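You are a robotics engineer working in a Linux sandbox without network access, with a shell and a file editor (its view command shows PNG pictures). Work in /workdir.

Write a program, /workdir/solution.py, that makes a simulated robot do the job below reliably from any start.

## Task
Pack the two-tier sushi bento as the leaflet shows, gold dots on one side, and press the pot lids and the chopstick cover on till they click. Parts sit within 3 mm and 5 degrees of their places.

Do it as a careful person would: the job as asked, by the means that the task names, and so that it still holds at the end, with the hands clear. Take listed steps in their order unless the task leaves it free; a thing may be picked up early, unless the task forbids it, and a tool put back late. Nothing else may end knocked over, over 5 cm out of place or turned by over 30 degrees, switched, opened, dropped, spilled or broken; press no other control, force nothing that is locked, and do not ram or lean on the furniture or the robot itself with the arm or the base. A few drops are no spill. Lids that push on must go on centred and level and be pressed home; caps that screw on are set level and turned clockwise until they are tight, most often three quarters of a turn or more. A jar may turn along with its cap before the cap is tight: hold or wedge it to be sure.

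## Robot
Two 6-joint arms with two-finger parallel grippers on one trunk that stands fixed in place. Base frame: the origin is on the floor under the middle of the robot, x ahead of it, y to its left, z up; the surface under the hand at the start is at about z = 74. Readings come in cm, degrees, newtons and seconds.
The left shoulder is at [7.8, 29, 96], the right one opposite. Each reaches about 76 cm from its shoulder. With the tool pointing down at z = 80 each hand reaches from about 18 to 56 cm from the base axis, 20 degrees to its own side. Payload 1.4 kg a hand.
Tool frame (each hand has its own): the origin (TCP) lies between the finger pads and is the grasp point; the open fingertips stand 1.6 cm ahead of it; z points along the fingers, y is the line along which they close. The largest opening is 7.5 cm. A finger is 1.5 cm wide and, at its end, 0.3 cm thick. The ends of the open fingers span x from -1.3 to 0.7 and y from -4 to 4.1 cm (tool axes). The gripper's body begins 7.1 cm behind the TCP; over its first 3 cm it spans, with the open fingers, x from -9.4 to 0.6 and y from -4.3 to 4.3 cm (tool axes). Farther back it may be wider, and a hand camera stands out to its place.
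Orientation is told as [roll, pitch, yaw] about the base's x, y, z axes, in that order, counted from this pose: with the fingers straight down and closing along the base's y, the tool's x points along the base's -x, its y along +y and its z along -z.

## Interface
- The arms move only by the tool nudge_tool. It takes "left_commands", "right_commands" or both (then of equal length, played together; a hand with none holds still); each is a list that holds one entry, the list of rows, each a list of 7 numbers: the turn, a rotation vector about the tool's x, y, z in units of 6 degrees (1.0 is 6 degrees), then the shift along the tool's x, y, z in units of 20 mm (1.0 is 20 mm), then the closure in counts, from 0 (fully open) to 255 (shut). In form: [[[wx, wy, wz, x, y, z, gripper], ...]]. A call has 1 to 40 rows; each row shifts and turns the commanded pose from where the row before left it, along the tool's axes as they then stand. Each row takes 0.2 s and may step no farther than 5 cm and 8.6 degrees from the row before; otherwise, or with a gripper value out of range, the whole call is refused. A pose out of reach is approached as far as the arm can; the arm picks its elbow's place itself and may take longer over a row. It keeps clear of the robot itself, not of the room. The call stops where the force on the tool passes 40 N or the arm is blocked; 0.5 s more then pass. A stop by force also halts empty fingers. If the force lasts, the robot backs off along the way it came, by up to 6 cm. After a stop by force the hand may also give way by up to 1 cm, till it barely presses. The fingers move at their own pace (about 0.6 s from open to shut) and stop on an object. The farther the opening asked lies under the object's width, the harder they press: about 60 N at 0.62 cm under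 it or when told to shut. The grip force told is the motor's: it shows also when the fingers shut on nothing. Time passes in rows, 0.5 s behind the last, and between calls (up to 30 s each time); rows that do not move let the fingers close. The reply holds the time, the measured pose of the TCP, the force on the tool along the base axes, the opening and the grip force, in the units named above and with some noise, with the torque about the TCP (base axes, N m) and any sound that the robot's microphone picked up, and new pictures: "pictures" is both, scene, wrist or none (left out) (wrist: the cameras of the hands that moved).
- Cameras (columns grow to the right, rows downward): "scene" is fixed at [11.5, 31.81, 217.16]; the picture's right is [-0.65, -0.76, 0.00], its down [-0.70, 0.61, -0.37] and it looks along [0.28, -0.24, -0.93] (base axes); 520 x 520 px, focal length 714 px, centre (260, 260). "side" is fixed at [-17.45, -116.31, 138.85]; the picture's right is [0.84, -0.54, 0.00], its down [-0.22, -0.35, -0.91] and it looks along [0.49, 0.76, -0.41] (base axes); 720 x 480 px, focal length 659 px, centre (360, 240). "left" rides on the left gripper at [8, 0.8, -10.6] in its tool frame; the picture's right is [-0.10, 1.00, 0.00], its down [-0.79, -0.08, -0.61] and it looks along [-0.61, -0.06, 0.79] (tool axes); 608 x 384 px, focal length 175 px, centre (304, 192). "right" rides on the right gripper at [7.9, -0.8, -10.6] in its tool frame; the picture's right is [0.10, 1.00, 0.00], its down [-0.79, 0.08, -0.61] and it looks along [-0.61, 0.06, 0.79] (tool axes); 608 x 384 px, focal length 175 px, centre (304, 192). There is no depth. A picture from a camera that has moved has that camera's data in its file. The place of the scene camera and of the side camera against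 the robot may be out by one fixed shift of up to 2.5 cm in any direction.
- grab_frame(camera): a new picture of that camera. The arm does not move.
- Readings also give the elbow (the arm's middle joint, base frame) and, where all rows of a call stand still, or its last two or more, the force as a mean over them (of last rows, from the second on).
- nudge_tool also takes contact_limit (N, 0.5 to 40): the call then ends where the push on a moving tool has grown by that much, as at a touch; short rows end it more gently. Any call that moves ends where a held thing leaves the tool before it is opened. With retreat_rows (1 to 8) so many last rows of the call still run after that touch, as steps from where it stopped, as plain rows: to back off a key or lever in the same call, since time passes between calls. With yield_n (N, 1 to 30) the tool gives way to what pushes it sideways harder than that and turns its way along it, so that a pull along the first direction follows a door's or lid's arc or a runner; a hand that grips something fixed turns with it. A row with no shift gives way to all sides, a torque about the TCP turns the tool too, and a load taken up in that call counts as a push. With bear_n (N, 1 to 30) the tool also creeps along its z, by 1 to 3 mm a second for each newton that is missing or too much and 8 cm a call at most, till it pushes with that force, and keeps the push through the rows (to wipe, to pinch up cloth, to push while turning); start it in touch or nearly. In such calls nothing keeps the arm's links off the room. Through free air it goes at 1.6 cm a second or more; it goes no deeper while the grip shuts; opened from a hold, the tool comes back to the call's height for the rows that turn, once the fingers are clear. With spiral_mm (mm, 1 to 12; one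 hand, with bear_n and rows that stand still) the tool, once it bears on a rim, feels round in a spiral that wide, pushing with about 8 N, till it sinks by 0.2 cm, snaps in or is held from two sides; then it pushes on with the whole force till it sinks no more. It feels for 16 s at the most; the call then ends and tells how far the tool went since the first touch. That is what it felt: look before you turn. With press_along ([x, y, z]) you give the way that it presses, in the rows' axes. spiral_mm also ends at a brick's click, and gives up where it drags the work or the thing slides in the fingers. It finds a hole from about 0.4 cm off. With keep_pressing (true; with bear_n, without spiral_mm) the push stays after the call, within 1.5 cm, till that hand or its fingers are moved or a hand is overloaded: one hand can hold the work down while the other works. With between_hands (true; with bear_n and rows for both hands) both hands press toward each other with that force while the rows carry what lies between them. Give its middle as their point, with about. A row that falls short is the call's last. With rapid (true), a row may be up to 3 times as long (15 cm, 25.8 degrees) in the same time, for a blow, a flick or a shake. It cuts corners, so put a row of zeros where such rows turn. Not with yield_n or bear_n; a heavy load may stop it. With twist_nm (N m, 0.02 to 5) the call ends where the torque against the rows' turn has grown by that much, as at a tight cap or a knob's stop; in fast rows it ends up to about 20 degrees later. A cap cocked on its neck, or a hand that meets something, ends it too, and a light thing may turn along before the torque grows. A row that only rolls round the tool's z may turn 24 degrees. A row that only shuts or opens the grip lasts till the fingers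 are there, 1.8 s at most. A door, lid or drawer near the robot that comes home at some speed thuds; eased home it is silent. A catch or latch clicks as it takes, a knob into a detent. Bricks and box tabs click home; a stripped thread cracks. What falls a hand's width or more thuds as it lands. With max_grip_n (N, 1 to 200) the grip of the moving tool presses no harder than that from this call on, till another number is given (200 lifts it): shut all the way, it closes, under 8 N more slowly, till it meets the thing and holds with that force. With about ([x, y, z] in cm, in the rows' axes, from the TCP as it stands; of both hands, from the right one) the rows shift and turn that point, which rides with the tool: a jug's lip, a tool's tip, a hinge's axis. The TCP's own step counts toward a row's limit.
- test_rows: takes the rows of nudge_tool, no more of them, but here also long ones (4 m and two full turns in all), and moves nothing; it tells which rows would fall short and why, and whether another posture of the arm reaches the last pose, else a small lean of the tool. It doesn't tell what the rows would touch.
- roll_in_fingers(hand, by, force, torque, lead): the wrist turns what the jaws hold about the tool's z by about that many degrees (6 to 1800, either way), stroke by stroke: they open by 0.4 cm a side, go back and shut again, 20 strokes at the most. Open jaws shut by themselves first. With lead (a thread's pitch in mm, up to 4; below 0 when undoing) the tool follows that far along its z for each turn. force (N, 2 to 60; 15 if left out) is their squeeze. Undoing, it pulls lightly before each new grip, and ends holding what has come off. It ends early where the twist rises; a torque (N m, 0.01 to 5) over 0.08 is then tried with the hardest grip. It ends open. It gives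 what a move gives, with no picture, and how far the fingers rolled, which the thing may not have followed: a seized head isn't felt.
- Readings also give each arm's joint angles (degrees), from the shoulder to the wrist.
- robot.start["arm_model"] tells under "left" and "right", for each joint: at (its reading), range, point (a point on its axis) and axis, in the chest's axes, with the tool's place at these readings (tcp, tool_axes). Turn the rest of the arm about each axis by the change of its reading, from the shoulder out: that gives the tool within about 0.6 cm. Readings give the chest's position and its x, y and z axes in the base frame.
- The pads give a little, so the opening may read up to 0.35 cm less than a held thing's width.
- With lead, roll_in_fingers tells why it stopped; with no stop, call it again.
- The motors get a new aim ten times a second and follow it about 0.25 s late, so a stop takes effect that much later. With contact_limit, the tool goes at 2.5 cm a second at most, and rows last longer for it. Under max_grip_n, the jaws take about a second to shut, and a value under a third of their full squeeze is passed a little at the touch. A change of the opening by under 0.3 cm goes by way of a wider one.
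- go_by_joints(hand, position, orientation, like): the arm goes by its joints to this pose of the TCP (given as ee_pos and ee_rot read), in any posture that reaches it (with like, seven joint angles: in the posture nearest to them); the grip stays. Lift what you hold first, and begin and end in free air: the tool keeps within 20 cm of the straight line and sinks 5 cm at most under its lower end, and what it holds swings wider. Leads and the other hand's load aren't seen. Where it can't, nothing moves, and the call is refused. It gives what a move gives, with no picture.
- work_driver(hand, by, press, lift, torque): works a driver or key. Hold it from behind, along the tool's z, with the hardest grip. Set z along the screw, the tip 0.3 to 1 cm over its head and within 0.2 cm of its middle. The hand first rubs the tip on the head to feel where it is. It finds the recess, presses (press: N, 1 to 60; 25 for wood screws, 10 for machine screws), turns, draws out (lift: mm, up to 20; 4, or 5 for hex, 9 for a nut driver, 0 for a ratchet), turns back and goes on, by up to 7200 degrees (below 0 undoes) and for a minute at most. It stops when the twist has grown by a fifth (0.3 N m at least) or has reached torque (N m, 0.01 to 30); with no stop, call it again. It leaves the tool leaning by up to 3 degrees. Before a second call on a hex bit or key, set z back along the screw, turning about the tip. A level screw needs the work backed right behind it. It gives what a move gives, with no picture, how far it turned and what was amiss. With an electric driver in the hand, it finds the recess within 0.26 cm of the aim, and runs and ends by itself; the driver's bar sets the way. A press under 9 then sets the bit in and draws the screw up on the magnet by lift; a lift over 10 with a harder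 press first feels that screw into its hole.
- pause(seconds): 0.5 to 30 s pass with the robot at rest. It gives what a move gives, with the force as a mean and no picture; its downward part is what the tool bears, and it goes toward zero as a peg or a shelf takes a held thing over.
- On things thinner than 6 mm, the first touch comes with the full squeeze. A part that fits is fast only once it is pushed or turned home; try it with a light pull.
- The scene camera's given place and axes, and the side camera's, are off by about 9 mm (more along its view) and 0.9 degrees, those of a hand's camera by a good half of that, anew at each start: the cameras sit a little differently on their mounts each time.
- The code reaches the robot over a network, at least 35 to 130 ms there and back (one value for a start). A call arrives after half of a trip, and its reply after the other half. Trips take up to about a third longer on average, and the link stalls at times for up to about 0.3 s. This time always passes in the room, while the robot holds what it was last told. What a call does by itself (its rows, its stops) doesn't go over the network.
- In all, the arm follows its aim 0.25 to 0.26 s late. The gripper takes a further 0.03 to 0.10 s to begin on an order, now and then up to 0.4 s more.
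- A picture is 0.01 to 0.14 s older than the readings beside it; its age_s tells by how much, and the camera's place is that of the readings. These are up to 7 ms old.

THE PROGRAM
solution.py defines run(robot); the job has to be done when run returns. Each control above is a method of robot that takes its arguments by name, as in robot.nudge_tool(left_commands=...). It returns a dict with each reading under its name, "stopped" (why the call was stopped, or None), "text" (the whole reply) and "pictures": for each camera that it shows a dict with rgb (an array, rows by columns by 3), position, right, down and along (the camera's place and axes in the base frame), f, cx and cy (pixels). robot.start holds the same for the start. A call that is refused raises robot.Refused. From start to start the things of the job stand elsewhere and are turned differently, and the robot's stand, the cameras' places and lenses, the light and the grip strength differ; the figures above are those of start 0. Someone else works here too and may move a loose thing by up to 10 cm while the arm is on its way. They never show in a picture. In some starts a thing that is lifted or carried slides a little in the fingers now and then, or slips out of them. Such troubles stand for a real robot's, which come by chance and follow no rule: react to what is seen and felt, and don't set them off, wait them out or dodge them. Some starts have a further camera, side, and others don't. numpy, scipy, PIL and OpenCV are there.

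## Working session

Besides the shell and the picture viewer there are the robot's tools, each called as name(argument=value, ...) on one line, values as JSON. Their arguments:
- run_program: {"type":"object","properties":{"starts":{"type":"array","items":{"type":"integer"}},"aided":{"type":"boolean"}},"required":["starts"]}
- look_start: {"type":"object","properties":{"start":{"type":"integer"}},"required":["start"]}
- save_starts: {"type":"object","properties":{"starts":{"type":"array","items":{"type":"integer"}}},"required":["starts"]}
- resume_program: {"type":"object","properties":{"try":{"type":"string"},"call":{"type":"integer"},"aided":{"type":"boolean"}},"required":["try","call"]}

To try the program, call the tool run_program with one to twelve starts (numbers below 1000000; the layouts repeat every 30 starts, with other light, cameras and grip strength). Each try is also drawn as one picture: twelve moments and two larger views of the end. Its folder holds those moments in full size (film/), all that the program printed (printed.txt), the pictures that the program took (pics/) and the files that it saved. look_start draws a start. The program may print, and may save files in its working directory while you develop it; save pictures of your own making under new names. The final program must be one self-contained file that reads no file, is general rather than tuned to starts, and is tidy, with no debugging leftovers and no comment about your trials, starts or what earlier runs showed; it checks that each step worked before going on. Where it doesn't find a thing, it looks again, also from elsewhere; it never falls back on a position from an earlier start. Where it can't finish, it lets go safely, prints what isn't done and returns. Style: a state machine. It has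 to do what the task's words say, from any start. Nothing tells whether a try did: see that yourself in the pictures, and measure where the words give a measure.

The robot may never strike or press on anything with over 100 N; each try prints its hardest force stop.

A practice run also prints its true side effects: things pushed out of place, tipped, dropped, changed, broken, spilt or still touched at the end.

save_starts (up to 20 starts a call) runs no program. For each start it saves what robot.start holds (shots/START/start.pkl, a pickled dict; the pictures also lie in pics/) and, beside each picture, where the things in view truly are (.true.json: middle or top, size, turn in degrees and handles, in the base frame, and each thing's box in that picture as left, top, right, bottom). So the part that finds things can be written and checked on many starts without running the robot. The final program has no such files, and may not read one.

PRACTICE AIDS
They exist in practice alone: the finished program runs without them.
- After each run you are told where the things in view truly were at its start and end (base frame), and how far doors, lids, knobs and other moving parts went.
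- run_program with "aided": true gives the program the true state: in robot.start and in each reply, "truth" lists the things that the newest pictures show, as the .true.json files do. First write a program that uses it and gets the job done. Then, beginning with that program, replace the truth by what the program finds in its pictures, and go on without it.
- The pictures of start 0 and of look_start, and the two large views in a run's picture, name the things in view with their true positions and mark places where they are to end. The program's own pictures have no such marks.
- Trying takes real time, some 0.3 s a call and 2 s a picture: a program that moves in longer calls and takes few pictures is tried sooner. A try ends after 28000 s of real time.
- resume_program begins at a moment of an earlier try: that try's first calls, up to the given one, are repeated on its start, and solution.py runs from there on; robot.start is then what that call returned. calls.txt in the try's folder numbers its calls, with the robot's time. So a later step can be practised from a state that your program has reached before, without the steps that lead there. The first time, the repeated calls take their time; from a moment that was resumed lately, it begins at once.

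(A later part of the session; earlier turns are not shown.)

```bash
cd /workdir && sed -n 1,260p m/g_space.py
```

```text
# -------------------------------------------------------------------------------- the work space

SHELF_BOX = box((-20, 16), (-45, 45), (TABLE, 88))
SHELF = Body([SHELF_BOX])
WHOLE_TABLE = np.array([16.0, -95.0]), np.array([90.0, 50.0])
NEIGHBOURS = np.array([step for step in product((-1, 0, 1), repeat=2) if any(step)])
SWEEP = [(26, -65), (44, -66), (60, -55), (28, -35), (48, -25), (28, -5), (46, 0), (64, 5), (28, 20), (48, 22)]


class Workspace:
    """The table with its parts, the arms and the cameras: looks, finds things and finds ways."""

    def __init__(self, robot):
        self.robot, self.model = robot, Model()
        self.arms = self.right, self.left = Arm(robot, self.model, 'right'), Arm(robot, self.model, 'left')
        picture = robot.start['pictures']['scene']
        self.overhead = Node(self.model, None, camera_pose(picture), spread(1.8, 2.0, 1.0, 1.0))
        self.overhead_gain = colour_gain([picture])
        self.scene, self.extent, self.racks, self.recent = None, None, [], []
        self.mistakes, self.bad_spots, self.bad_poses = [], [], []

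    # Room to move

    def gaps(self, body, pose, reach, ignore=(), hollows=True):
        """The gaps, up to reach, between a body at this pose and the things about it, with or
        without their hollows, and its height over the table."""
        corners = place(pose, body.corners)
        low, high = corners.min(0) - reach, corners.max(0) + reach
        gaps = [SHELF.gap(body, pose, reach)]
        for part in self.model.parts:
            at, margin = part.world(), 1.5 if part.kind is LEAFLET else 0.0
            near = (np.maximum(low - at[:3, 3], at[:3, 3] - high) < part.kind.radius + part.kind.height).all()
            if near and part not in ignore and not isinstance(part.parent, Tool):
                other = part.kind.body if hollows else part.kind.hull
                gaps.append(other.gap(body, inverse(at) @ pose, reach + margin) - margin)
        return np.array(gaps), low[2] + reach - TABLE

    def room(self, arm, pose, reach):
        """How much room, up to reach, the hand and what it holds have with the tool at this pose.
        The height over the table counts half, as unknown things may lie there."""
        bodies = [(hand_body(round(max(arm.width, arm.opening), 1)), pose)]
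        if arm.held:
            bodies.append((arm.held.kind.hull, pose @ arm.held.pose))
        gaps = [self.gaps(body, at, reach, hollows=False) for body, at in bodies]
        return min(min(between.min(), (above - 0.6) / 2) for between, above in gaps)

    def hover(self, arm, pose, least=3.0):
        """The lowest pose above this one that has room all round."""
        for height in np.arange(least, 14, 0.5):
            if self.room(arm, shift(z=height) @ pose, 1.4) >= 1.3:
                break
        return shift(z=height) @ pose

    def lift(self, arm):
        """Takes the hand straight up till it has room."""
        if self.room(arm, arm.pose(), 1.2) < 1.1:
            arm.slide(self.hover(arm, arm.pose(), 0.5), 0.7)

    def route(self, arm, end):
        """Joint angles by way of which the arm gets through free air to these. The farther it is
        from the start and from the end, the more room it keeps."""
        start = arm.tool.angles
        ends = [arm.tool.pose_at(q) for q in (start, end)]
        rooms = [self.room(arm, pose, 3.0) - 0.3 for pose in ends]

        def free(q, growth):
            pose = arm.tool.pose_at(q)
            needs = [room + growth * (miss(pose, near)[0] + miss(pose, near)[2] / 8) for room, near in zip(rooms, ends)]
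            return self.room(arm, pose, 2.6) >= min(2.5, *needs)

        for growth, pull, rise in product((0.3, 0.0), (0, 15, 30), (0, 2, 4, 7, 10, 14, 18)):
            height = min(pose[2, 3] for pose in ends) + rise
            above = [within_range(arm.tool.angles_for(shift(z=max(height - pose[2, 3], 0)) @ pose)) for pose in ends]
            middle = within_range((above[0] + above[1]) / 2 + pull * np.array([0, -1, 1.2, -0.2, 0, 0]))
            way = [start, above[0], middle, above[1], end]
            between = (q for a, b in zip(way, way[1:]) for q in np.linspace(a, b, 2 + int(np.abs(b - a).max() / 2))[1:])
            if all(free(q, growth) for q in between):
                log('  route', growth, pull, rise)  #D
                return way[1:]
        raise Trouble(f'no free way for the {arm.side} arm')

    def other(self, arm):
        return self.left if arm is self.right else self.right

    def go(self, arm, angles):
        self.lift(arm)
        arm.swing(self.route(arm, within_range(angles)))

    def travel(self, arm, pose):
        self.park(self.other(arm))
        self.go(arm, arm.tool.angles_for(pose))

    def park(self, arm, angles=None):
        angles = REST[arm.side] if angles is None else angles
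        if np.abs(arm.tool.angles - angles).max() > 5:
            self.go(arm, angles)

    # Looking

    def look(self, arm, *wanted):
        return self.observe(arm, arm.picture(), [part for part in wanted if part])

    def observe(self, arm, picture, wanted):
        """Corrects the model by the parts near a hand's camera, the wanted ones first. Tells for
        each of those what track tells."""
        view, model, other = arm.view(picture), self.model, self.other(arm)
        for block in hand_body(round(other.width, 1)).blocks:
            view.hide(place(other.pose(), block.points), 2)
        for part in {*wanted, *(each.base() for each in wanted)} - {arm.held}:
            model.loosen(part, spread(0.03, 0, 0, 0.2))
        results = [(track_held if part is arm.held else track)(model, view, arm.camera, part) for part in wanted]
        for part in model.parts:
            middle = place(inverse(arm.camera.world()), part.world()[None, :3, 3])[0]
            near = middle[2] > 0 and norm(middle) < 18 + 1.5 * part.kind.radius
            if near and part.kind.outlines and part not in wanted and part is not arm.held:
                notice(model, view, arm.camera, part)
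        view.pose = arm.camera.world()
        self.recent = self.recent[-5:] + [view]
        snap(self, view, arm.camera, wanted, results)  #D
        return results

    def viewpoint(self, arm, point, distance, spin=0.0, side=0.0, heading=None):
        """A pose from which the hand's camera sees a point from about this far; with a heading, from straight above."""
        bearing, best = (arm.bearing(point), 0) if heading is None else (heading, -15)
        choices = [(farther, tilt) for farther in (0, 3, 6, 10, 15, 22, 30) for tilt in (0, 12, 24, 36, 48, -8, -15, -30)]
        for farther, tilt in sorted(choices, key=lambda choice: choice[0] + ((choice[1] - best) / 15) ** 2):
            sight = (distance + farther) * np.array([0.26, 0, -0.97]) + [-8, 0, 10.6]
            pose = upright(*point, bearing) @ turn('y', -tilt) @ turn('x', side) @ turn('z', spin) @ DOWN @ shift(*sight)
            hidden = SHELF_BOX.hides((pose @ arm.camera.pose)[:3, 3], point[None], 2.0)[0] and point[0] > 18
            if np.isfinite(strain(arm.tool.angles_for(pose))) and not hidden and self.room(arm, pose, 3.0) >= 2.4:
                return pose
        return None

    def assist(self, arm):
        """Brings the other hand to where its camera sees from the side what this one holds; gives that arm, if it got there."""
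        other, held = self.other(arm), arm.held.world()
        pose = self.viewpoint(other, held[:3, 3], 32, side=45 if other is self.right else -45, heading=wrap(yaw_of(held), 180))
        if pose is None:
            return None
        self.go(other, other.tool.angles_for(pose))
        self.model.loosen(arm.held, [0.4, 0, 0.3, 0, 2 * DEG, 0])
        return other

    def nearest_arm(self, point):
        return min(self.arms, key=lambda arm: norm(point[:2] - arm.foot))

    def look_from_above(self):
        for arm in self.arms:
            self.park(arm, ASIDE)
        picture = self.robot.grab_frame(camera='scene')['pictures']['scene']
        self.scene = View(picture, self.overhead_gain, self.overhead.world())

    def glimpse(self, part):
        """Where a large dark part shows in a new picture from above."""
        self.look_from_above()
        hit = search([self.scene], LID, TABLE, part.world()[:2, 3] - 5, part.world()[:2, 3] + 5)[0]
        return upright(hit.x, hit.y, TABLE, hit.yaw)

    def calibrate(self, arm, part, kinds):
        """Learns an arm's errors, and its camera's mount and colours, from views of a large part;
        they also tell which of these kinds it is."""
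        shots, before = [], self.glimpse(part)
        for distance, spin, side in ((27, 0, 0), (25, 30, 8), (22, 70, 0), (20, 15, -10), (23, -30, 8), (21, -70, 0),
                                     (19, -15, -8), (25, 0, 15)):
            pose = self.viewpoint(arm, part.world()[:3, 3] + 2 * UP, distance, spin, side)
            if pose is not None:
                self.travel(arm, pose)
                shots.append((arm.picture(), arm.reply))
        if len(shots) < 4:
            raise Trouble(f'the {arm.side} camera cannot get near the {part}')
        aside, _, turned = miss(nearest_turn(180, self.glimpse(part), before), before)
        if aside > 0.7 or turned > 5:
            raise Trouble(f'the {part} has been moved')
        self.learn(arm, part, kinds, shots)

    def learn(self, arm, part, kinds, shots):
        self.model.loosen(part, spread(3, 0, 0, 5))
        pictures, latest = [picture for picture, _ in shots], arm.reply
        arm.gain = colour_gain(pictures)
        if not fit_fingers(self.model, pictures, arm.gain, arm.camera, arm.width):
            raise Trouble(f'the {arm.side} camera does not see its fingers')
        results = {kind: [] for kind in kinds}
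        for picture, reply in shots:
            arm.take(reply)
            for part.kind in kinds:
                results[part.kind].append(measure(self.model, arm.view(picture), arm.camera, part))
        scores = {kind: np.mean([fit.share / (1 + surprise / 25) for fit, surprise in results[kind]]) for kind in kinds}
        part.kind = max(kinds, key=scores.get)
        log('scores', arm.side, [(kind.name, round(score, 2)) for kind, score in scores.items()])  #D
        if scores[part.kind] < 0.4:
            raise Trouble(f'the {arm.side} camera does not make out the {part}')
        steps = np.array([fit.step for fit, _ in results[part.kind]]) / spread(1, 1, 3, 3)
        for k in np.argsort(norm(steps - np.median(steps, 0))):
            arm.take(shots[k][1])
            view = arm.view(pictures[k])
            track(self.model, view, arm.camera, part)
            view.pose = arm.camera.world()
            self.recent = self.recent[-7:] + [view]
            snap(self, view, arm.camera, [part], [])  #D
        arm.take(latest)
        log('errors', arm.side, arm.tool.errors)  #D

    # Finding things

    def candidates(self, kind, views, count=1):
        """The best places for a part of this kind in what the known parts leave free of the views."""
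        self.scene.pose = self.overhead.world()
        yaws = np.arange(-125, -54, 2.5) if kind is LEAFLET else np.arange(0, 180, 3) if kind.radius > 6 else None
        low, high = WHOLE_TABLE[0] + 0.7 * kind.radius, WHOLE_TABLE[1] - (0, 1.5 * kind.radius)
        return search([view.without(self.model.parts) for view in views], kind, rest_height(kind), low, high, yaws, count)

    def add(self, kind, hit):
        log('found', kind.name, np.array(hit))  #D
        return Part(self.model, kind, upright(hit.x, hit.y, rest_height(kind), hit.yaw),
                    rest_spread(kind) + spread(2.5 if kind.large else 0.5, 0, 0, 0))

    def register(self, part):
        """Corrects the overhead camera and a large part by each other."""
        track(self.model, self.scene, self.overhead, part)

    def lose(self, part):
        self.model.parts.remove(part)

    def find(self, kind, count, views):
        """Adds up to so many parts of a kind to the model."""
        return [self.add(kind, hit) for hit in self.candidates(kind, views, count) if hit.score > 0.15]

    def confirm(self, part):
        """Makes sure of a part by a close look, or else takes it out of the model."""
        try:
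            found = self.identify(part)
        except Trouble:
            found = False
        if not found:
            self.mistakes.append(part.kind)
            self.lose(part)
        return found

    def refresh(self, kinds):
        """Brings the model up to date from above; kinds lists the parts that should lie about."""
        self.look_from_above()
        for part in [part for part in self.model.parts if part.parent is None and part.kind.outlines]:
            x, y, z = part.world()[:3, 3]
            if part.kind.large:
                self.register(part)
            elif part.kind is not CHOPSTICK and search([self.scene], part.kind, z, (x - 1, y - 1), (x + 1, y + 1))[0].score < 0.1:
                self.lose(part)
        self.complete(kinds)

    def complete(self, kinds):
        """Adds the parts of these kinds that the model lacks and that show from above, unless that view has misled twice."""
        for kind in sorted(dict.fromkeys(kinds), key=lambda kind: kind is CHOPSTICK):
            lacking = kinds.count(kind) - sum(part.kind is kind for part in self.model.parts)
            if lacking > 0 and self.mistakes.count(kind) < 2:
                self.find(kind, lacking, [self.scene])

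    def sweep(self):
        """Gives views of the whole table: one from above, then some through the hands' cameras."""
```

```bash
cd /workdir && sed -n 261,502p m/g_space.py
```

```text
        self.look_from_above()
        yield self.scene
        for point in np.c_[SWEEP, np.full(len(SWEEP), TABLE)]:
            arm = self.nearest_arm(point)
            pose = self.viewpoint(arm, point, 26)
            if pose is not None:
                self.travel(arm, pose)
                self.look(arm)
                yield self.recent[-1]

    def seek(self, kind):
        """Searches the table for one more part of a kind, and makes sure of it by a close look."""
        hits, wrong = [hit for view in self.sweep() for hit in self.candidates(kind, [view], 2)], []
        for hit in sorted(hits, reverse=True):
            if hit.score > 0.15 and len(wrong) < 6 and all(math.dist(hit[1:3], spot) > 2 for spot in wrong):
                part = self.add(kind, hit)
                if self.confirm(part):
                    return part
                wrong.append(hit[1:3])
        return None

    def oversee(self, part, host):
        """Looks into a tier from over its middle, so that its whole rim shows, and tells whether a part is seen in it."""
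        point = (host.world() @ shift(z=host.kind.height))[:3, 3]
        arm = self.nearest_arm(point)
        self.lift(arm)
        arm.opening = WIDEST
        pose = self.viewpoint(arm, point, 17, heading=wrap(yaw_of(host.world()) + 90, 180))
        if pose is None:
            return self.identify(part, host)
        self.travel(arm, pose)
        return self.look(arm, host, part)[1] or self.identify(part, host)

    def identify(self, part, host=None):
        """Takes a close look at a part, and from other sides if it is not made out or to tell which way round it lies."""
        misses = 0
        for side, spin in ((0, 0), (1, 0), (-1, 0), (1, 40), (-1, -40), (1, -40), (-1, 40)):
            point = place(part.world(), np.array([[0, side * part.kind.radius, part.kind.height / 2]]))[0]
            arm = self.nearest_arm(point)
            self.lift(arm)
            if not arm.held:
                arm.opening = WIDEST
            pose = self.viewpoint(arm, point, 15 + part.kind.height, spin)
            if pose is None:
                continue
            self.travel(arm, pose)
            seen = self.look(arm, host, part)[-1]
            misses += seen is False
            if misses > (2 if part.kind is DIVIDER else 1):
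                return False
            if seen and (part.facing > 0.9 or not (part.kind.mark or part.kind is CHOPSTICK)):
                return True
        return False

    def plans(self):
        """The corners of each part on a map of the table, which has two cells to the cm."""
        return {part: ((place(part.world(), part.kind.body.corners)[:, :2] - WHOLE_TABLE[0]) * 2).astype(np.int32)
                for part in self.model.parts}

    def chart(self):
        """Notes how far the table is known to go, and where the racks stand, which are of its colour."""
        plans = self.plans()
        self.extent = cv2.convexHull(np.vstack(list(plans.values())))
        racked = ([plan for part, plan in plans.items() if part.kind is kind] for kind in (DIVIDER, CHOPSTICK))
        self.racks = [cv2.convexHull(np.vstack(group)) for group in racked if group]

    def bare_table(self, part):
        """A map of where the table is bare but for this part."""
        xs, ys = (np.arange(a, b, 0.5, np.float32) for a, b in zip(*WHOLE_TABLE))
        bare = ground_map([self.scene], ('table', 'sheen'), [TABLE], xs, ys)[0]
        bare = (cv2.medianBlur(bare, 3) > 0.5).astype(np.uint8)
        for rack in self.racks:
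            cv2.fillConvexPoly(bare, rack, 0)
            cv2.polylines(bare, [rack], True, 0, 6)
        for other, plan in self.plans().items():
            cv2.fillConvexPoly(bare, cv2.convexHull(plan), int(other is part))
        return bare

    def free_spots(self, part, seat):
        """Poses on bare table in which a part can be set down on its way to a seat, if possible
        with bare table behind them for a low hand, and away from the spots that have given trouble."""
        self.look_from_above()
        bare = self.bare_table(part)
        inside = cv2.fillConvexPoly(np.zeros_like(bare), self.extent, 1)
        room, clear = (cv2.distanceTransform(area, cv2.DIST_L2, 5) / 2 for area in (bare * inside, bare))
        grid = WHOLE_TABLE[0] + np.stack(np.indices(bare.shape)[::-1], -1) / 2
        feet = [self.nearest_arm(pose[:3, 3]).foot for pose in (part.world(), seat)]
        cost = np.maximum(*(np.abs(norm(grid - foot) - 42) for foot in feet)) + 4 * np.maximum(part.kind.radius + 3 - room, 0)
        back = (feet[0] - grid) / norm(feet[0] - grid)[..., None]
        for behind in (12, 16):
            cost += 3 * np.maximum(4 - sample(clear, (grid + behind * back - WHOLE_TABLE[0]) * 2), 0)
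        cost += 5 * np.maximum(norm(grid - feet[0]) - 62, 0)
        for spot in self.bad_spots:
            cost[norm(grid - spot) < 4] = np.inf
        cost[room < part.kind.radius + 0.8] = np.inf
        spots = []
        for _ in range(5):
            spot = grid.reshape(-1, 2)[cost.argmin()]
            if np.isfinite(cost.min()):
                spots += [upright(*spot, TABLE, yaw) for yaw in np.arange(0, part.kind.period or 1, 30)]
            cost[norm(grid - spot) < 5] = np.inf
        return spots

    # Holding

    def take_hold(self, arm, part, grasp):
        """Fixes a part to a hand whose fingers have shut on it and so have centred it."""
        part.spin(yaw_of(inverse(part.world()) @ nearest_turn(part.kind.period, part.world(), arm.pose() @ inverse(grasp.pose))))
        self.model.hand_over(part, arm.tool)
        part.pose = pose_of(step_of(part.pose @ grasp.pose) * [1, 0, 1, 0, 1, 0]) @ inverse(grasp.pose)
        self.model.loosen(part, spread(0.06, 0.06, 1.5, 1.5))
        arm.held = part

    def let_go(self, arm, host):
        """Opens the fingers as far as there is room, and takes them straight up."""
        part = arm.held
        arm.ease()
        if host:
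            self.model.hand_over(part, host)
            self.model.loosen(part, spread(0.15, 0.1, 1.5, 2))
            arm.held = None
        else:
            self.drop(arm, rest_height(part.kind), rest_spread(part.kind))
        for opening in np.minimum(arm.width + np.array([2.0, 1.6, 1.2, 0.8]), WIDEST):
            if self.gaps(hand_body(round(opening, 1)), arm.pose(), 0.5, (part,))[0].min() > 0.35:
                break
        arm.open(opening)
        arm.rise(2.0)
        self.lift(arm)

    def drop(self, arm, floor, sigma):
        """Takes a part that has left the fingers to lie somewhere under them, at about this height."""
        part, arm.held = arm.held, None
        pose = part.world()
        part.put(None, upright(*pose[:2, 3], floor, yaw_of(pose)), sigma)

    # Planning

    def poke(self, arm, point):
        """The steepest pose in easy reach that has the fingertips at this point."""
        pitches = np.array([8, 15, 22, 30, 38, 46])
        tools = upright(*point, arm.bearing(point)) @ turn('y', -pitches) @ DOWN @ shift(z=-FINGERTIP)
        return tools[np.argmin(strain(arm.tool.angles_for(shift(z=2) @ tools)) + (pitches / 20) ** 2)]

    def distrust(self, arm, tools):
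        """An extra cost for those poses of a tool that are like ones that have given trouble."""
        return sum(3.0 * (norm(tools[:, :3, 3] - pose[:3, 3]) < 2.5) * (np.abs(tools - pose)[:, :3, :3].max((1, 2)) < 0.3)
                   for side, pose in self.bad_poses if side == arm.side)

    def effort(self, arm, part, pose, grasp, spare, limit=np.inf):
        """The least cost, and the tool's pose for it, of holding a part so at this pose, in any
        turn that leaves the part as it is. spare is how much wider than the part the fingers open."""
        tools = pose @ part.kind.turns @ grasp.pose
        costs = (strain(arm.tool.angles_for(tools)) + strain(arm.tool.angles_for(shift(z=3.0) @ tools))) / 2
        costs += self.distrust(arm, tools)
        ignore = () if np.allclose(pose, part.world()) and not grasp.rough else (part,)
        best = limit, None
        for k in np.argsort(costs):
            if costs[k] >= best[0]:
                break
            tool = shift(z=spare / 2 * abs(tools[k, 2, 1])) @ tools[k]
            gaps, above = self.gaps(hand_body(round(min(grasp.width + spare, WIDEST), 1)), tool, 0.6, ignore)
            cost = costs[k] + 4 * np.square(1 - gaps / 0.6).sum()
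            if gaps.min() > 0.08 and above > (-0.2 if grasp.rough else 0.08) and cost < best[0]:
                best = cost, tools[k]
        return best if best[1] is not None else (np.inf, None)

    def best_grasp(self, arm, part, start, end, final, limit=np.inf):
        """The cost and the grasp with which an arm best takes a part from one pose, or from where it lies, to
        another. For the final move the hand should be steep, as its camera then sees best where the part goes."""
        best = limit, None
        for grasp in part.kind.grasps:
            cost = grasp.cost
            if final:
                cost += np.inf if grasp.rough else (max(lean_of(grasp.pose @ DOWN) - 15, 0) / 10) ** 2
            for at, held, spare in ((grasp.basis(part) if start is None else start, grasp.reaching(), 1.6), (end, grasp, 0.8)):
                if cost < best[0]:
                    cost += self.effort(arm, part, at, held, spare, best[0] - cost)[0]
            if cost < best[0]:
                best = cost, grasp
        return best if best[1] else (np.inf, None)

    def fingertips_fit(self, arm, part, tool):
        gaps, above = self.gaps(hand_body(0), tool, 0.7, (part,))
        return np.isfinite(strain(arm.tool.angles_for(tool))) and min(gaps.min(), above) > 0.5

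    def drag_pose(self, arm, part, point, spare):
        """The tool's pose with its shut fingers at this point on top of a part, and with room to draw back so far."""
        angles = np.array(list(product(range(-60, 61, 15), range(20, 77, 4), range(-90, 91, 30))))
        heading, pitch, spin = angles.T
        tools = (upright(*point, arm.bearing(point)) @ turn('z', heading) @ turn('y', -pitch) @ turn('z', spin)
                 @ DOWN @ shift(z=-FINGERTIP))
        joints = arm.tool.angles_for(shift(z=1.5) @ tools)
        costs = strain(joints) + (np.maximum(70 - joints[:, 2], 0) / 20) ** 2 + pitch / 40 + self.distrust(arm, tools)
        back = shift(*turn('z', arm.bearing(point))[:3, 0] * -spare)
        for k in np.argsort(costs)[:np.isfinite(costs).sum()]:
            if self.fingertips_fit(arm, part, tools[k]) and self.fingertips_fit(arm, part, back @ tools[k]):
                return tools[k]
        return None

    def drag_way(self, arm, part, tool, steps, final, limit):
        """The cost of the best way, made of these steps, on which the tool can drag a part to where it is
        easy to grasp, or at least a little nearer, and the tool's poses on it."""
        start, bare = part.world(), self.bare_table(part).astype(np.float32)
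        tips = (tool @ shift(z=FINGERTIP))[:3, 3]
        queue, seen, best = [(0.0, (0, 0, 0), 0, [])], set(), (limit, None)
        while queue and queue[0][0] < best[0]:
            cost, way, _, tools = heappop(queue)
            if way in seen:
                continue
            seen.add(way)
            pose = shift(*way) @ start
            at = upright(*tips + way, arm.bearing(tips + way) - arm.bearing(tips)) @ shift(*-tips) @ tool
            if tools:
                if self.gaps(part.kind.hull, pose, 0.6, (part,))[0].min() < 0.5 or not self.fingertips_fit(arm, part, at):
                    continue
                gain = math.dist(start[:2, 3], arm.foot) - math.dist(pose[:2, 3], arm.foot)
                total = cost + min(self.best_grasp(arm, part, pose, pose, final, best[0] - cost)[0], 50 - 4 * min(gain, 3))
                best = (total, tools + [at]) if total < best[0] else best
            for step in steps:
                edges = place(shift(*step) @ pose, part.kind.body.points)[:, :2]
                cluttered = 2 - 2 * sample(bare, (edges[None] - WHOLE_TABLE[0]) * 2).mean()
                rate = cluttered + (0.25 if part.kind.large else 0.5)
                heappush(queue, (cost + norm(step) * rate, tuple(way + step), len(seen), tools + [at]))
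        return best

    def drag_plan(self, arm, part):
        """The tool's poses for dragging a part that is hard to grasp where it lies. A small part would tip
        over unless it is drawn straight away from the side on which the fingertips lie."""
        pose, best = part.world(), (50.0, None)
        final = part.kind.large or self.best_grasp(arm, part, None, pose, False)[1] is not None
        headings = [yaw_of(pose)] if part.kind.large else arm.bearing(pose[:3, 3]) + np.array([0, -25, 25, -50, 50])
        for spare, spot, heading in product((4, 0) if part.kind.large else (1,), part.kind.spots, headings):
            frame = upright(*pose[:3, 3], heading)
            steps = (2 * NEIGHBOURS if part.kind.large else np.array([[-1, 0]])) @ (frame[:3, :2].T * 64).round() / 64
            tool = self.drag_pose(arm, part, (frame @ shift(*spot))[:3, 3] + 0.3 * UP, spare)
            if tool is not None:
                cost, tools = self.drag_way(arm, part, tool, steps, final, best[0])
                best = (cost - 2, tools) if tools else best
        if best[1] is None:
            raise Trouble(f'the {part} is out of reach')
        return best[1]
```

```bash
cd /workdir && sed -n 1,250p m/h_task.py
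```

```text
# -------------------------------------------------------------------------------------- the job

# A step puts a part of some kind on its seat in the frame of the host, through close fits that begin at
# some height over the seat and have so much play along its x and y. A part with a push is pressed on till it clicks.
Step = namedtuple('Step', 'kind host seat gates push', defaults=((), 0.0))
Gate = namedtuple('Gate', 'height play')
# A move takes a part to a seat; with no host, that is a free spot from where another move can take it on.
Move = namedtuple('Move', 'cost arm grasp host seat')

UPPER_FLOOR = FOOT + FLOOR
SLOT, RIM, RING = [Gate(3.8, (0.3, 0)), Gate(2.85, (0, 0.09))], [Gate(FOOT, (0.1, 0.1))], [Gate(0.5, (0.15, 0.15))]
STEPS = [
    *(Step(DIVIDER, BLACK_TIER, upright(x, 0, FLOOR, 90), SLOT) for x in (SLOT_X, -SLOT_X)),
    *(Step(MAKI[filling], BLACK_TIER, shift(x, y, FLOOR))
      for filling, x in (('carrot', -CELL_X), ('avocado', 0), ('cabbage', CELL_X)) for y in (ROW_Y, -ROW_Y)),
    Step(RED_TIER, BLACK_TIER, shift(z=TIER_HEIGHT - FOOT), RIM),
    Step(DIVIDER, RED_TIER, upright(SLOT_X, 0, UPPER_FLOOR, 90), SLOT),
    Step(CHILLI_POT, RED_TIER, shift(CELL_X, ROW_Y, UPPER_FLOOR), RING),
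    Step(PEANUT_POT, RED_TIER, shift(CELL_X, -ROW_Y, UPPER_FLOOR), RING),
    *(Step(POT_LID, pot, shift(z=1.6), [Gate(0.6, (0.12, 0.12))], 25) for pot in (CHILLI_POT, PEANUT_POT)),
    Step(ROLL, RED_TIER, shift(-6.3, 0, UPPER_FLOOR)),
    Step(BALL, RED_TIER, shift(-0.6, 0, UPPER_FLOOR)),
    Step(LID, RED_TIER, shift(z=TIER_HEIGHT), RIM),
    *(Step(CHOPSTICK, LID, shift(0, y, CRADLE_BED), [Gate(0.9, (0, 0.2))]) for y in (CRADLE_Y, -CRADLE_Y)),
    Step(COVER, LID, shift(z=PLATE_TOP), [Gate(1.5, (0.15, 0.15))], 34),
]
KINDS = [step.kind for step in STEPS]
NUDGES = np.array([(1, 0), (-1, 0), (0, 1), (0, -1), (1, 1), (-1, -1), (1, -1), (-1, 1), (2, 0), (-2, 0), (0, 2), (0, -2)])
PATIENCE = 8


class State(Enum):
    SURVEY = auto()
    CHOOSE = auto()
    SEARCH = auto()
    LOCATE = auto()
    PLAN = auto()
    DRAW_NEARER = auto()
    APPROACH = auto()
    GRASP = auto()
    CARRY = auto()
    SET_DOWN = auto()
    LAY_ASIDE = auto()
    RELEASE = auto()
    PRESS = auto()
    CHECK = auto()
    INSPECT = auto()
    RECOVER = auto()
    PUT_BACK = auto()
    FINISH = auto()
    DONE = auto()


class Job:
    """The state machine. Each state is a method that returns the next state."""

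    def __init__(self, robot):
        self.robot, self.space = robot, Workspace(robot)
        self.model = self.space.model
        self.placed, self.uncovered = [None] * len(STEPS), []
        self.troubles, self.redone, self.dragged = [[] for _ in STEPS], [0] * len(STEPS), [0] * len(STEPS)
        self.index, self.part, self.move, self.origin, self.clicks = 0, None, None, None, 0
        self.spots, self.target, self.helper = [], None, None

    def run(self, state):
        while state is not State.DONE:
            state = checkpoint(self, state)  #D
            try:
                state = getattr(self, state.name.lower())()
            except (Trouble, self.robot.Refused, np.linalg.LinAlgError) as trouble:
                log('TROUBLE', trouble)  #D
                state = self.after(state, trouble)
        if not all(self.placed):
            print('Not done:', ', '.join(step.kind.name for step, part in zip(STEPS, self.placed) if not part))
            print('Because', self.troubles[self.index][-1])

    def after(self, state, trouble):
        """The state that follows some trouble."""
        self.troubles[self.index].append(str(trouble))
        if self.target and state in (State.DRAW_NEARER, State.APPROACH, State.GRASP):
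            self.space.bad_poses.append(self.target)
        if not self.given_up():
            return State.SURVEY if state is State.SURVEY else State.RECOVER
        if state is State.FINISH:
            return State.DONE
        return State.PUT_BACK if state is not State.PUT_BACK and self.move and self.move.arm.held else State.FINISH

    def given_up(self):
        return len(self.troubles[self.index]) > PATIENCE or self.redone[self.index] > 4

    @property
    def step(self):
        return STEPS[self.index]

    def parts(self, kind):
        return [part for part in self.model.parts if part.kind is kind]

    def seat(self, step):
        return self.parts(step.host)[0].world() @ step.seat

    def goal(self, offset=(0, 0)):
        """Where the present move is to leave the part."""
        return nearest_turn(self.part.kind.period, self.seat(self.step) @ shift(*offset), self.part.world())

    def grip(self):
        """Where the tool has to be to grasp the part."""
        grasp = self.move.grasp.reaching()
        return nearest_turn(self.part.kind.period, grasp.basis(self.part), self.move.arm.pose() @ inverse(grasp.pose)) @ grasp.pose

    def holding(self):
        """Whether the fingers stand as wide as the part."""
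        return max(self.move.grasp.width - 0.6, 0.1) < self.move.arm.width < self.move.grasp.width + 0.6

    def sits(self, index, within):
        """Measures by sight whether the part of a step sits in its place."""
        step, part = STEPS[index], self.placed[index]
        host = self.parts(step.host)[0]
        if not (self.space.oversee if host.kind.mark and not part.kind.large else self.space.identify)(part, host):
            return False
        seat = nearest_turn(part.kind.period, self.seat(step), part.world())
        log('CHECK', part, step_of(inverse(seat) @ part.world()) * [1, 1, 1, 57, 57, 57])  #D
        above, lean = (0.3, 1.5) if part.kind.large else (0.8, 12) if part.kind is DIVIDER else (0.35, 6)
        if abs(miss(part.world(), seat)[1]) > above or lean_of(part.world()) > lean:
            return False
        self.model.lay_flat(part, host, step.seat)
        aside, _, turned = miss(part.world(), nearest_turn(part.kind.period, self.seat(step), part.world()))
        log('  flat', step_of(inverse(self.seat(step)) @ part.world())[:2], '%.2f %.1f' % (aside, turned))  #D
        compare(self.space, [part, host])  #D
        return aside < (0.6 if part.kind is DIVIDER else 0.45 if step.gates else within) and turned < 18 * within

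    def undo(self, index):
        """Marks a step as still to be done."""
        self.index, self.placed[index] = index, None
        self.redone[index] += 1
        if self.given_up():
            raise Trouble(f'the {self.step.kind.name} does not stay in its place')

    # States

    def survey(self):
        """Finds everything from above, and learns the errors of arms and cameras."""
        space = self.space
        space.look_from_above()
        self.model.parts.clear()
        space.find(LEAFLET, 1, [space.scene])
        dark = space.add(BLACK_TIER, min(space.candidates(LID, [space.scene], 2), key=lambda hit: abs(hit.y)))
        space.calibrate(space.right, dark, (BLACK_TIER, LID))
        space.register(dark)
        for kind in (LID if dark.kind is BLACK_TIER else BLACK_TIER, RED_TIER, COVER):
            for part in space.find(kind, 1, [space.scene] + space.recent):
                space.register(part)
        space.complete(KINDS)
        snap(space, space.scene, space.overhead, [], [])  #D
        space.calibrate(space.left, dark, (dark.kind,))
        if not any(map(space.identify, self.parts(BLACK_TIER))):
            raise Trouble('the black tier is not to be found')
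        space.chart()
        return State.CHOOSE

    def choose(self):
        """Takes up the first step that is not done, with the part for it that lies nearest to its seat."""
        if all(self.placed):
            return State.FINISH
        self.index = self.placed.index(None)
        if self.step.kind.large and self.uncovered:
            return State.INSPECT
        loose = [part for part in self.parts(self.step.kind) if part not in self.placed]
        if not loose:
            return State.SEARCH
        self.part = min(loose, key=lambda part: miss(part.world(), self.seat(self.step))[0])
        return State.LOCATE

    def search(self):
        """Looks all over the table for a part that is not where it was."""
        self.part = self.space.seek(self.step.kind)
        if not self.part:
            raise Trouble(f'the {self.step.kind.name} is not to be found')
        return State.PLAN

    def locate(self):
        if not self.space.confirm(self.part):
            raise Trouble(f'the {self.part} is not where it was')
        return State.PLAN

    def plan(self):
        """Chooses the arm and the grasp, and a spot to set the part down on the way if one move will not do."""
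        space, part, seat = self.space, self.part, self.seat(self.step)
        self.spots, self.target = [], None
        moves, detour = [], 20 if part.kind is DIVIDER else 8 if part.kind.large else 2.5
        for arm in space.arms:
            cost, grasp = space.best_grasp(arm, part, None, seat, True)
            moves.append(Move(cost, arm, grasp, self.parts(self.step.host)[0], self.step.seat))
        self.move = min(moves, key=lambda move: move.cost)
        if self.move.cost > detour + 1.5:
            for spot in space.free_spots(part, seat):
                onward = detour + min(space.best_grasp(arm, part, spot, seat, True, self.move.cost + 5)[0] for arm in space.arms)
                self.spots += [spot] if np.isfinite(onward) else []
                for arm in space.arms:
                    cost, grasp = space.best_grasp(arm, part, None, spot, False, self.move.cost - onward)
                    if cost + onward < self.move.cost:
                        self.move = Move(cost + onward, arm, grasp, None, spot)
        if self.move.grasp is None:
            return State.DRAW_NEARER
        log('move', part, self.move.arm.side, '%.1f' % self.move.cost, self.move.host, step_of(self.move.grasp.pose @ DOWN) * [1, 1, 1, 57, 57, 57])  #D
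        return State.APPROACH

    def draw_nearer(self):
        """Drags a part to where it is easy to grasp, with the shut fingers on its top."""
        space, part = self.space, self.part
        arm, start = space.nearest_arm(part.world()[:3, 3]), part.world()
        self.dragged[self.index] += 1
        if self.dragged[self.index] > PATIENCE:
            raise Trouble(f'the {part} is out of reach')
        tools = space.drag_plan(arm, part)
        log('drag', len(tools), arm.tool.angles_for(tools[0]), (tools[0] - start)[:3, 3], (tools[-1] - tools[0])[:3, 3])  #D
        self.target = arm.side, tools[0]
        space.lift(arm)
        arm.shut(20)
        space.travel(arm, space.hover(arm, tools[0]))
        for height in (1.5, -1.0):
            if space.look(arm, part)[0] is False or miss(part.world(), start)[0] > 2:
                raise Trouble(f'the {part} is not where it was')
            tool = shift(*(part.world() - start)[:3, 3]) @ tools[0]
            arm.settle(shift(z=miss(arm.pose(), tool)[1]) @ tool, 0.2, 0.5)
            arm.descend(tool, height, 0.4)
        if abs(miss(arm.pose(), tool)[1]) > 0.8:
            raise Trouble(f'the fingers do not come down on the {part}')
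        offset, lag = shift(*(arm.pose() - tools[0])[:3, 3]), 0
        for tool in tools[1:]:
            before, expected = arm.pose(), part.world()
            arm.stroke(offset @ tool, 5 if part.kind.large else 3)
            expected = part.pose = shift(*(arm.pose() - before)[:2, 3]) @ expected
            self.model.loosen(part, spread(0.3, 0, 0, 2))
            seen = space.look(arm, part)[0]
            lag += miss(part.world(), expected)[0]
            log('  dragged', (arm.pose() - tool)[:3, 3], (part.world() - expected)[:3, 3], arm.reply[arm.side + '_force'])  #D
            if seen is False or lag > part.kind.radius / 2 + 0.2:
                break
        arm.ease()
        arm.rise(2.5)
        if not space.confirm(part) or miss(part.world(), start)[0] < 0.3:
            raise Trouble(f'the {part} does not come nearer')
        return State.PLAN

    def approach(self):
        """Brings the open fingers about the part; where one of them is lower, it comes down well clear of the part."""
        space, part, (_, arm, grasp, _, _) = self.space, self.part, self.move
        planned = space.effort(arm, part, grasp.basis(part), grasp.reaching(), 1.6)[1]
```

```bash
cd /workdir && sed -n 251,500p m/h_task.py; cat dev.py
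```

```text
        if planned is None:
            raise Trouble(f'the {part} is out of reach')
        self.target, closing = (arm.side, planned), planned[:3, 1]
        clear = shift(*-1.3 * closing[:2] * closing[2])
        arm.opening = min(grasp.width + 1.6, WIDEST)
        space.travel(arm, space.hover(arm, clear @ planned))
        for height in (min(part.kind.height, 2.5) + 0.3, 0):
            if not space.look(arm, part)[0] or miss(self.grip(), planned)[0] > 2.5:
                raise Trouble(f'the {part} is not where it was')
            arm.settle(shift(z=miss(arm.pose(), self.grip())[1]) @ clear @ self.grip(), 0.15, 1.0)
            arm.descend(clear @ self.grip(), height)
            if miss(arm.pose(), self.grip())[1] > height + 0.5 + abs(closing[2]):
                raise Trouble(f'the fingers met something on their way to the {part}')
        return State.GRASP

    def grasp(self):
        """Shuts the fingers, lifts the part a little and makes sure that it has come along."""
        space, part, (_, arm, grasp, _, _) = self.space, self.part, self.move
        space.look(arm, part)
        if not arm.settle(self.grip(), 0.08, 0.15):
            arm.slide(self.grip())
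        arm.shut(part.kind.squeeze)
        log('width', arm.width, grasp.width, arm.reply[arm.side + '_gripper_force'], step_of(inverse(self.grip()) @ arm.pose()) * [1, 1, 1, 57, 57, 57])  #D
        if not self.holding():
            raise Trouble(f'the fingers missed the {part}')
        space.take_hold(arm, part, grasp)
        self.origin = arm.pose()
        arm.rise(2.0)
        seen = space.look(arm, part)[0]
        if (seen is False and grasp.width < 1) or not self.holding():
            raise Trouble(f'the {part} has not come along')
        log('in hand', step_of(part.pose @ grasp.pose) * [1, 1, 1, 57, 57, 57])  #D
        return State.CARRY if self.move.host else State.LAY_ASIDE

    def lower_at(self, tool):
        """Sets the held part down on the table with the tool at this pose; tells whether its way was free."""
        space, arm = self.space, self.move.arm
        space.travel(arm, space.hover(arm, tool, 2))
        arm.settle(shift(z=miss(arm.pose(), tool)[1]) @ tool, 0.2, 0.5)
        arm.descend(tool, -1.5, 0.5)
        if not self.holding():
            raise Trouble(f'the {self.part} is not in the hand')
        return miss(arm.pose(), tool)[1] < 1.1

    def lay_aside(self):
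        """Sets the part down on the chosen spot or, if it meets something there, on another free one."""
        space, part, (_, arm, grasp, _, chosen) = self.space, self.part, self.move
        for spot in [chosen] + self.spots:
            tool = space.effort(arm, part, spot, grasp, 0.8)[1]
            if tool is not None and all(math.dist(spot[:2, 3], bad) > 3 for bad in space.bad_spots):
                if self.lower_at(tool):
                    space.let_go(arm, None)
                    return State.LOCATE
                space.bad_spots.append(spot[:2, 3])
        raise Trouble(f'there is no room to set the {part} down')

    def carry(self):
        """Takes the part over its seat; a large one stays high, so that it does not hide its host.
        A divider shows only its edge to the hand that holds it, so the other hand comes to look."""
        space, part, (_, arm, grasp, host, seat) = self.space, self.part, self.move
        tool = space.effort(arm, part, host.world() @ seat, grasp._replace(pose=inverse(part.pose)), 0.8)[1]
        if tool is None:
            tool = space.effort(arm, part, host.world() @ seat, grasp, 0.8)[1]
        if tool is None:
            raise Trouble(f'the {part} cannot be set down as it is held')
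        space.travel(arm, space.hover(arm, tool, 7 if part.kind.large else 2))
        self.helper = space.assist(arm) if part.kind is DIVIDER else None
        return State.SET_DOWN

    def watch(self):
        """Looks at the held part and its host, and tells how far the part is from its goal."""
        seen = self.space.look(self.move.arm, self.part, self.move.host)
        if self.helper:
            self.space.look(self.helper, self.move.host, self.part)
        if not self.holding():
            raise Trouble(f'the {self.part} is not in the hand')
        if seen[1] is False:
            raise Trouble(f'the {self.move.host} is not where it was')
        return miss(self.part.world(), self.goal())

    def align(self, offset, height, within):
        """Brings the held part to this height over its seat, by sight; tells whether it got there."""
        arm, part = self.move.arm, self.part
        for _ in range(5):
            self.watch()
            tool = self.goal(offset) @ inverse(part.pose)
            aside, above, turned = miss(part.world(), self.goal(offset))
            log('  align %.2f: %.2f %.2f %.1f' % (height, aside, above, turned))  #D
            error, low = aside + turned * DEG * part.kind.radius / 3, above < height + 0.3
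            if error < within and low:
                break
            if error > 0.3 and not low:
                arm.settle(shift(z=above) @ tool, 0.15, 0.5)
            if not arm.descend(tool, height if above < height + 4 else height + 2):
                return False
            if above < height + 4 and not arm.settle(shift(z=height) @ tool, within * 0.6, 0.15):
                return False
            if error < 2 * within and low:
                break
        return True

    def enter(self, gate, offset):
        """Lowers the held part through a close fit; where it meets an edge it is lifted and tried a little
        aside. Gives the offset at which it went in. A large part hides its host, so it is left on the edge,
        where both can be seen before it is taken up again."""
        arm, part, last = self.move.arm, self.part, gate is self.step.gates[-1]
        nudges = [nudge * gate.play for nudge in NUDGES if (nudge * gate.play != 0).sum() == (nudge != 0).sum()]
        nudges = [0, 0] + (nudges[:8] if self.redone[self.index] or not part.kind.large else [])
        for tries, nudge in enumerate(nudges, 1):
            if self.align(offset + nudge, gate.height + (0.5 if part.kind.radius > 6 else 0.35), 0.1):
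                tool = self.goal(offset + nudge) @ inverse(part.pose)
                arm.descend(tool, gate.height - (0.2 if last else 0.75), 0.3)
                if last:
                    arm.descend(tool, -1.0)
            if last and self.step.push and arm.clicks == self.clicks:
                arm.push(place(part.pose, part.kind.height * UP[None])[0], 10, gate.height + 0.3)
            height = self.watch()[1]
            log('  seated?', offset + nudge, step_of(inverse(self.goal()) @ part.world()) * [1, 1, 1, 57, 57, 57], arm.clicks - self.clicks)  #D
            deep = gate.height - 0.25 if self.step.push else min(gate.height / 2 + 0.03, 0.6) if last else gate.height - 0.5
            if height < deep or (self.step.push and arm.clicks > self.clicks):
                return offset + nudge
            if part.kind.large and tries == len(nudges) and height < gate.height + 0.5:
                return offset + nudge
            arm.rise(max(gate.height - height, 0) + 1.0)
        raise Trouble(f'the {part} does not go in')

    def set_down(self):
        """Lowers the part onto its seat. One that has no close fit there is then slid to its exact place."""
        (_, arm, _, host, seat), part = self.move, self.part
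        self.clicks, offset = arm.clicks, np.zeros(2)
        if self.step.gates:
            for gate in self.step.gates:
                offset = self.enter(gate, offset)
            return State.RELEASE
        if self.align(offset, 0.35, 0.1):
            arm.descend(self.goal() @ inverse(part.pose), -1.0, 0.4)
        height = self.watch()[1]
        log('  seated?', step_of(inverse(self.goal()) @ part.world()) * [1, 1, 1, 57, 57, 57])  #D
        if height > 0.45:
            raise Trouble(f'the {part} meets something on its way down')
        self.model.lay_flat(part, host, seat)
        for _ in range(3):
            aside, _, turned = miss(part.world(), self.goal())
            log('  shove %.2f %.1f' % (aside, turned))  #D
            if aside < 0.1 and turned < 2:
                break
            arm.settle(shift(z=0.05) @ self.goal() @ inverse(part.pose), 0.06, 0.1)
            self.watch()
        return State.RELEASE

    def release(self):
        arm = self.move.arm
        self.space.let_go(arm, self.move.host)
        return State.PRESS if self.step.push and arm.clicks == self.clicks else State.CHECK

    def press(self):
        """Presses the part home with the shut fingers."""
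        space, part, arm = self.space, self.part, self.move.arm
        seen = space.identify(part, self.move.host)
        log('before press', step_of(inverse(self.goal()) @ part.world()) * [1, 1, 1, 57, 57, 57])  #D
        if not seen or miss(part.world(), self.goal())[0] > 0.35:
            return State.CHECK
        for x in (0, 7, -7) if part.kind.large else (0,):
            top = np.array([[x, 0, part.kind.height]])
            tool = space.poke(arm, place(part.world(), top)[0])
            arm.shut(20)
            space.travel(arm, space.hover(arm, tool, 2))
            space.look(arm, self.move.host, part)
            tool = space.poke(arm, place(part.world(), top)[0])
            arm.descend(tool, 0.5)
            arm.settle(shift(z=0.5) @ tool, 0.1, 0.2)
            arm.descend(tool, -1.0, 0.4)
            arm.push(FINGERTIP * UP, self.step.push, 1.5)
            log('pressed', miss(arm.pose(), tool), arm.clicks - self.clicks)  #D
            arm.rise(2.0)
            if arm.clicks > self.clicks:
                break
        return State.CHECK

    def check(self):
        """Accepts the step if its part has clicked, or sits well."""
        self.placed[self.index] = self.part
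        if self.step.push:
            self.sits(self.index, 0.27)  #D
            if self.move.arm.clicks == self.clicks:
                self.undo(self.index)
        elif self.sits(self.index, 0.2 if self.redone[self.index] < 2 else 0.27):
            self.uncovered += [] if self.step.gates else [self.index]
        else:
            self.undo(self.index)
        return State.CHOOSE

    def inspect(self):
        """Makes sure that the parts have stayed in their places, before they are covered."""
        while self.uncovered:
            index = self.uncovered[-1]
            well = self.sits(index, 0.27)
            self.uncovered.pop()
            if not well:
                self.undo(index)
                break
        return State.CHOOSE

    def recover(self):
        """Gets the hands clear, and finds out what has moved."""
        space, arm = self.space, self.move and self.move.arm
        if arm and arm.held and not self.holding():
            seat = self.seat(self.step)
            inside = self.parts(BLACK_TIER)[0].kind.hull.distance(
                place(inverse(self.parts(BLACK_TIER)[0].world()), arm.held.world()[None, :3, 3]) * [1, 1, 0], 1) < 0.5
            space.drop(arm, seat[2, 3] if inside else rest_height(self.part.kind), spread(1.5, 0.5, 8, 15))
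            arm.open(self.move.grasp.width + 0.8)
            if space.confirm(self.part):
                return State.PLAN
        elif arm and not arm.held and not arm.opening:
            arm.open(arm.width + 1.0)
        again = len(self.troubles[self.index]) % 3 == 0 and self.step.kind is not DIVIDER
        if arm and arm.held and (self.step.kind.large or again or not self.move.host):
            return State.PUT_BACK
        space.refresh(KINDS)
        if arm and arm.held:
            if not space.identify(self.move.host):
                raise Trouble(f'the {self.move.host} is not to be found')
            return State.CARRY
        return State.CHOOSE

    def put_back(self):
        """Lays the held part down where it was taken from."""
        self.lower_at(self.origin)
        self.space.let_go(self.move.arm, None)
        return State.FINISH if self.given_up() else State.LOCATE

    def finish(self):
        """Takes the hands clear; what one still holds is first lowered till it rests."""
        for arm in self.space.arms:
            if arm.held:
                arm.descend(arm.pose(), TABLE - arm.held.world()[2, 3] - 0.5)
                self.space.let_go(arm, None)
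            self.space.park(arm)
        return State.DONE


def run(robot):
    Job(robot).run(State.SURVEY)


# ---- development only
import pickle, time, os
np.set_printoptions(suppress=True, linewidth=220, precision=2)
DEV = dict(n=0, calls=0, file=None, replies=[], t0=time.time(), snap=True, truth={})
def log(*a):
    if DEV['file'] is None: DEV['file'] = open('log.txt', 'w')
    print('%4d' % DEV['calls'], *a, file=DEV['file'], flush=True)
TNAME = {'black tier': 'black bento tier', 'red tier': 'red bento tier', 'divider': 'bento divider', 'lid': 'bento lid', 'chilli pot': 'chilli sauce pot', 'peanut pot': 'peanut sauce pot'}
def true_pose(p):
    c = [t for t in DEV['truth'] if t['name'] == TNAME.get(p.kind.name, p.kind.name)]
    if not c: return None
    m = place(p.world(), np.array([[0, 0, p.kind.height / 2]]))[0]
    t = min(c, key=lambda t: norm(np.array(t['centre']) - m))
    return t, m
def compare(space, wanted):
    if not DEV['truth']: return
    e = []
    for p in wanted:
        r = true_pose(p)
        if r: e.append((p, r[1] - r[0]['centre'], wrap(yaw_of(p.world()) - r[0]['yaw'], p.kind.period or 1e-6), lean_of(p.world()), r[0]['tilt']))
    for p, d, y, l, t in e: log('    TRUTH', p, d, 'yaw %.1f lean %.1f/%d' % (y, l, t), *(['rel', d - e[1][1]] if len(e) > 1 and p is e[0][0] else []))
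def snap(space, view, camera, wanted, results):
    DEV['n'] += 1
    log('  snap', DEV['n'], [str(p) for p in wanted], results)
    compare(space, wanted)
    if not DEV['snap']: return
    s = 2; model = space.model; view.pose = camera.world()
    im = cv2.resize((255 * (np.clip(view.rgb, 0, 255) / 255) ** .8).astype(np.uint8), None, fx=s, fy=s, interpolation=cv2.INTER_CUBIC)
    for p in model.parts:
        rel = inverse(view.pose) @ p.world()
        if view.focal < 400 and norm(rel[:3, 3]) > 45: continue
        for o in p.kind.outlines or [Outline(p.kind.blocks[0], ())]:
            P, A = outline_points(view, o, rel)
            if len(P) < 3: continue
            P = P[model.visible(p, view.pose[:3, 3], place(p.world(), P))]; X = place(rel, P)
            for u in np.clip((view.pixels(X[X[:, 2] > 2]) + .5) * s - .5, -9999, 9999): cv2.circle(im, (int(u[0] * 16), int(u[1] * 16)), 8, (0, 255, 255), -1, cv2.LINE_AA, 4)
    cv2.putText(im, '%d c%d %s %s' % (DEV['n'], DEV['calls'], [str(p) for p in wanted], results), (4, 24), 0, .8, (255, 255, 0), 2)
    cv2.imwrite('s%03d.jpg' % DEV['n'], im[..., ::-1], [cv2.IMWRITE_JPEG_QUALITY, 82])
class Recorder:
    def __init__(s, robot): s.robot = robot; s.Refused = robot.Refused; s.start = robot.start; s.keep('start', {}, robot.start)
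    def keep(s, name, args, o):
        o['call'] = DEV['calls']
        for p in (o.get('pictures') or {}).values(): p['call'] = DEV['calls']
        DEV['replies'].append((name, args, dict(o, pictures={c: dict(p, rgb=None) for c, p in (o.get('pictures') or {}).items()})))
        if o.get('truth'): DEV['truth'] = o['truth']['things'] if isinstance(o['truth'], dict) else o['truth']
        extra = [l for l in o['text'].split('\n') if l.split(':')[0] not in o and 'joints allow' not in l and 'pics/' not in l and 'picture' not in l[:30]] if name != 'start' else []
        odd = {k: v for k, v in o.items() if k not in s.start and k not in ('truth', 'taken', 'call', 'stops so far') and 'mean force' not in k and 'joints allow' not in k}
        if extra or o['stopped'] or odd: log('REPLY', o['stopped'], extra, odd)
    def __getattr__(s, name):
        def call(**args):
            DEV['calls'] += 1; o = getattr(s.robot, name)(**args); s.keep(name, args, o); return o
        return call
import sys, types, traceback, io
ALL_KINDS = {k.name: k for k in [BLACK_TIER, RED_TIER, LID, COVER, DIVIDER, CHOPSTICK, LEAFLET, ROLL, BALL, CHILLI_POT, PEANUT_POT, POT_LID, *MAKI.values()]}
class Keeper(pickle.Pickler):
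    def persistent_id(s, o):
        if isinstance(o, Kind): return 'K' + o.name
        if isinstance(o, Recorder): return 'R'
        if isinstance(o, type) and globals().get(o.__name__) is o and o.__module__ == Part.__module__: return 'C' + o.__name__
class Loader(pickle.Unpickler):
    def persistent_load(s, i): return ALL_KINDS[i[1:]] if i[0] == 'K' else DEV['robot'] if i == 'R' else globals()[i[1:]]
View.__getstate__ = lambda s: dict(s.__dict__, maps={})
Workspace.__getstate__ = lambda s: dict(s.__dict__, recent=[], scene=None)
Arm.__getstate__ = lambda s: dict(s.__dict__, reply=dict(s.reply, pictures=None))
def checkpoint(job, state):
    log('STATE', state.name, len(job.placed), job.part, 'real %.0f' % (time.time() - DEV['t0']))
    if state.name != 'SURVEY':
        with open('k%04d_%s.pkl' % (DEV['calls'], state.name), 'wb') as f: Keeper(f).dump((job, state.name, DEV['calls']))
    return hook(job, state) if 'hook' in globals() else state
DEV['events'] = []; DEV['parts'] = []
def coded(o):
    if isinstance(o, Part): return ('P', [n for n in o.model.nodes if isinstance(n, Part)].index(o))
    if isinstance(o, Arm): return ('A', o.side)
    if isinstance(o, Kind): return ('K', o.name)
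    if isinstance(o, (Hit, Grasp)): return (type(o).__name__, tuple(o))
    if isinstance(o, dict): return ('pic' if 'rgb' in o else 'reply', o['call'])
    if isinstance(o, (list, tuple)): return ('L', [coded(x) for x in o])
    return ('V', o)
def recorded(name):
    f = getattr(Workspace, name)
    def g(s, *a):
        if name != 'drop' or sys._getframe(1).f_code.co_name != 'let_go': DEV['events'].append((DEV['calls'], name, [coded(x) for x in a]))
        return f(s, *a)
    setattr(Workspace, name, g)
for name in ('observe', 'learn', 'add', 'register', 'lose', 'take_hold', 'let_go', 'drop'): recorded(name)
_run = run
def run(robot):
    DEV['robot'] = rec = Recorder(robot)
    try:
        if 'RESUME' in globals():
            job, name, DEV['calls'] = Loader(open(RESUME, 'rb')).load()
            job.space.scene = View(dict(rgb=np.zeros((520, 520, 3)), f=700, cx=260, cy=260), 1, np.eye(4))
            job.run(State[name])
        else: _run(rec)
    except Exception:
        log(traceback.format_exc()); print('CRASH', traceback.format_exc()[-200:])
    finally:
        log('real time', time.time() - DEV['t0'], 'cpu', time.process_time())
        if DEV['snap'] is True: pickle.dump(DEV['replies'], open('replies.pkl', 'wb')); pickle.dump(DEV['events'], open('events.pkl', 'wb'))
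```

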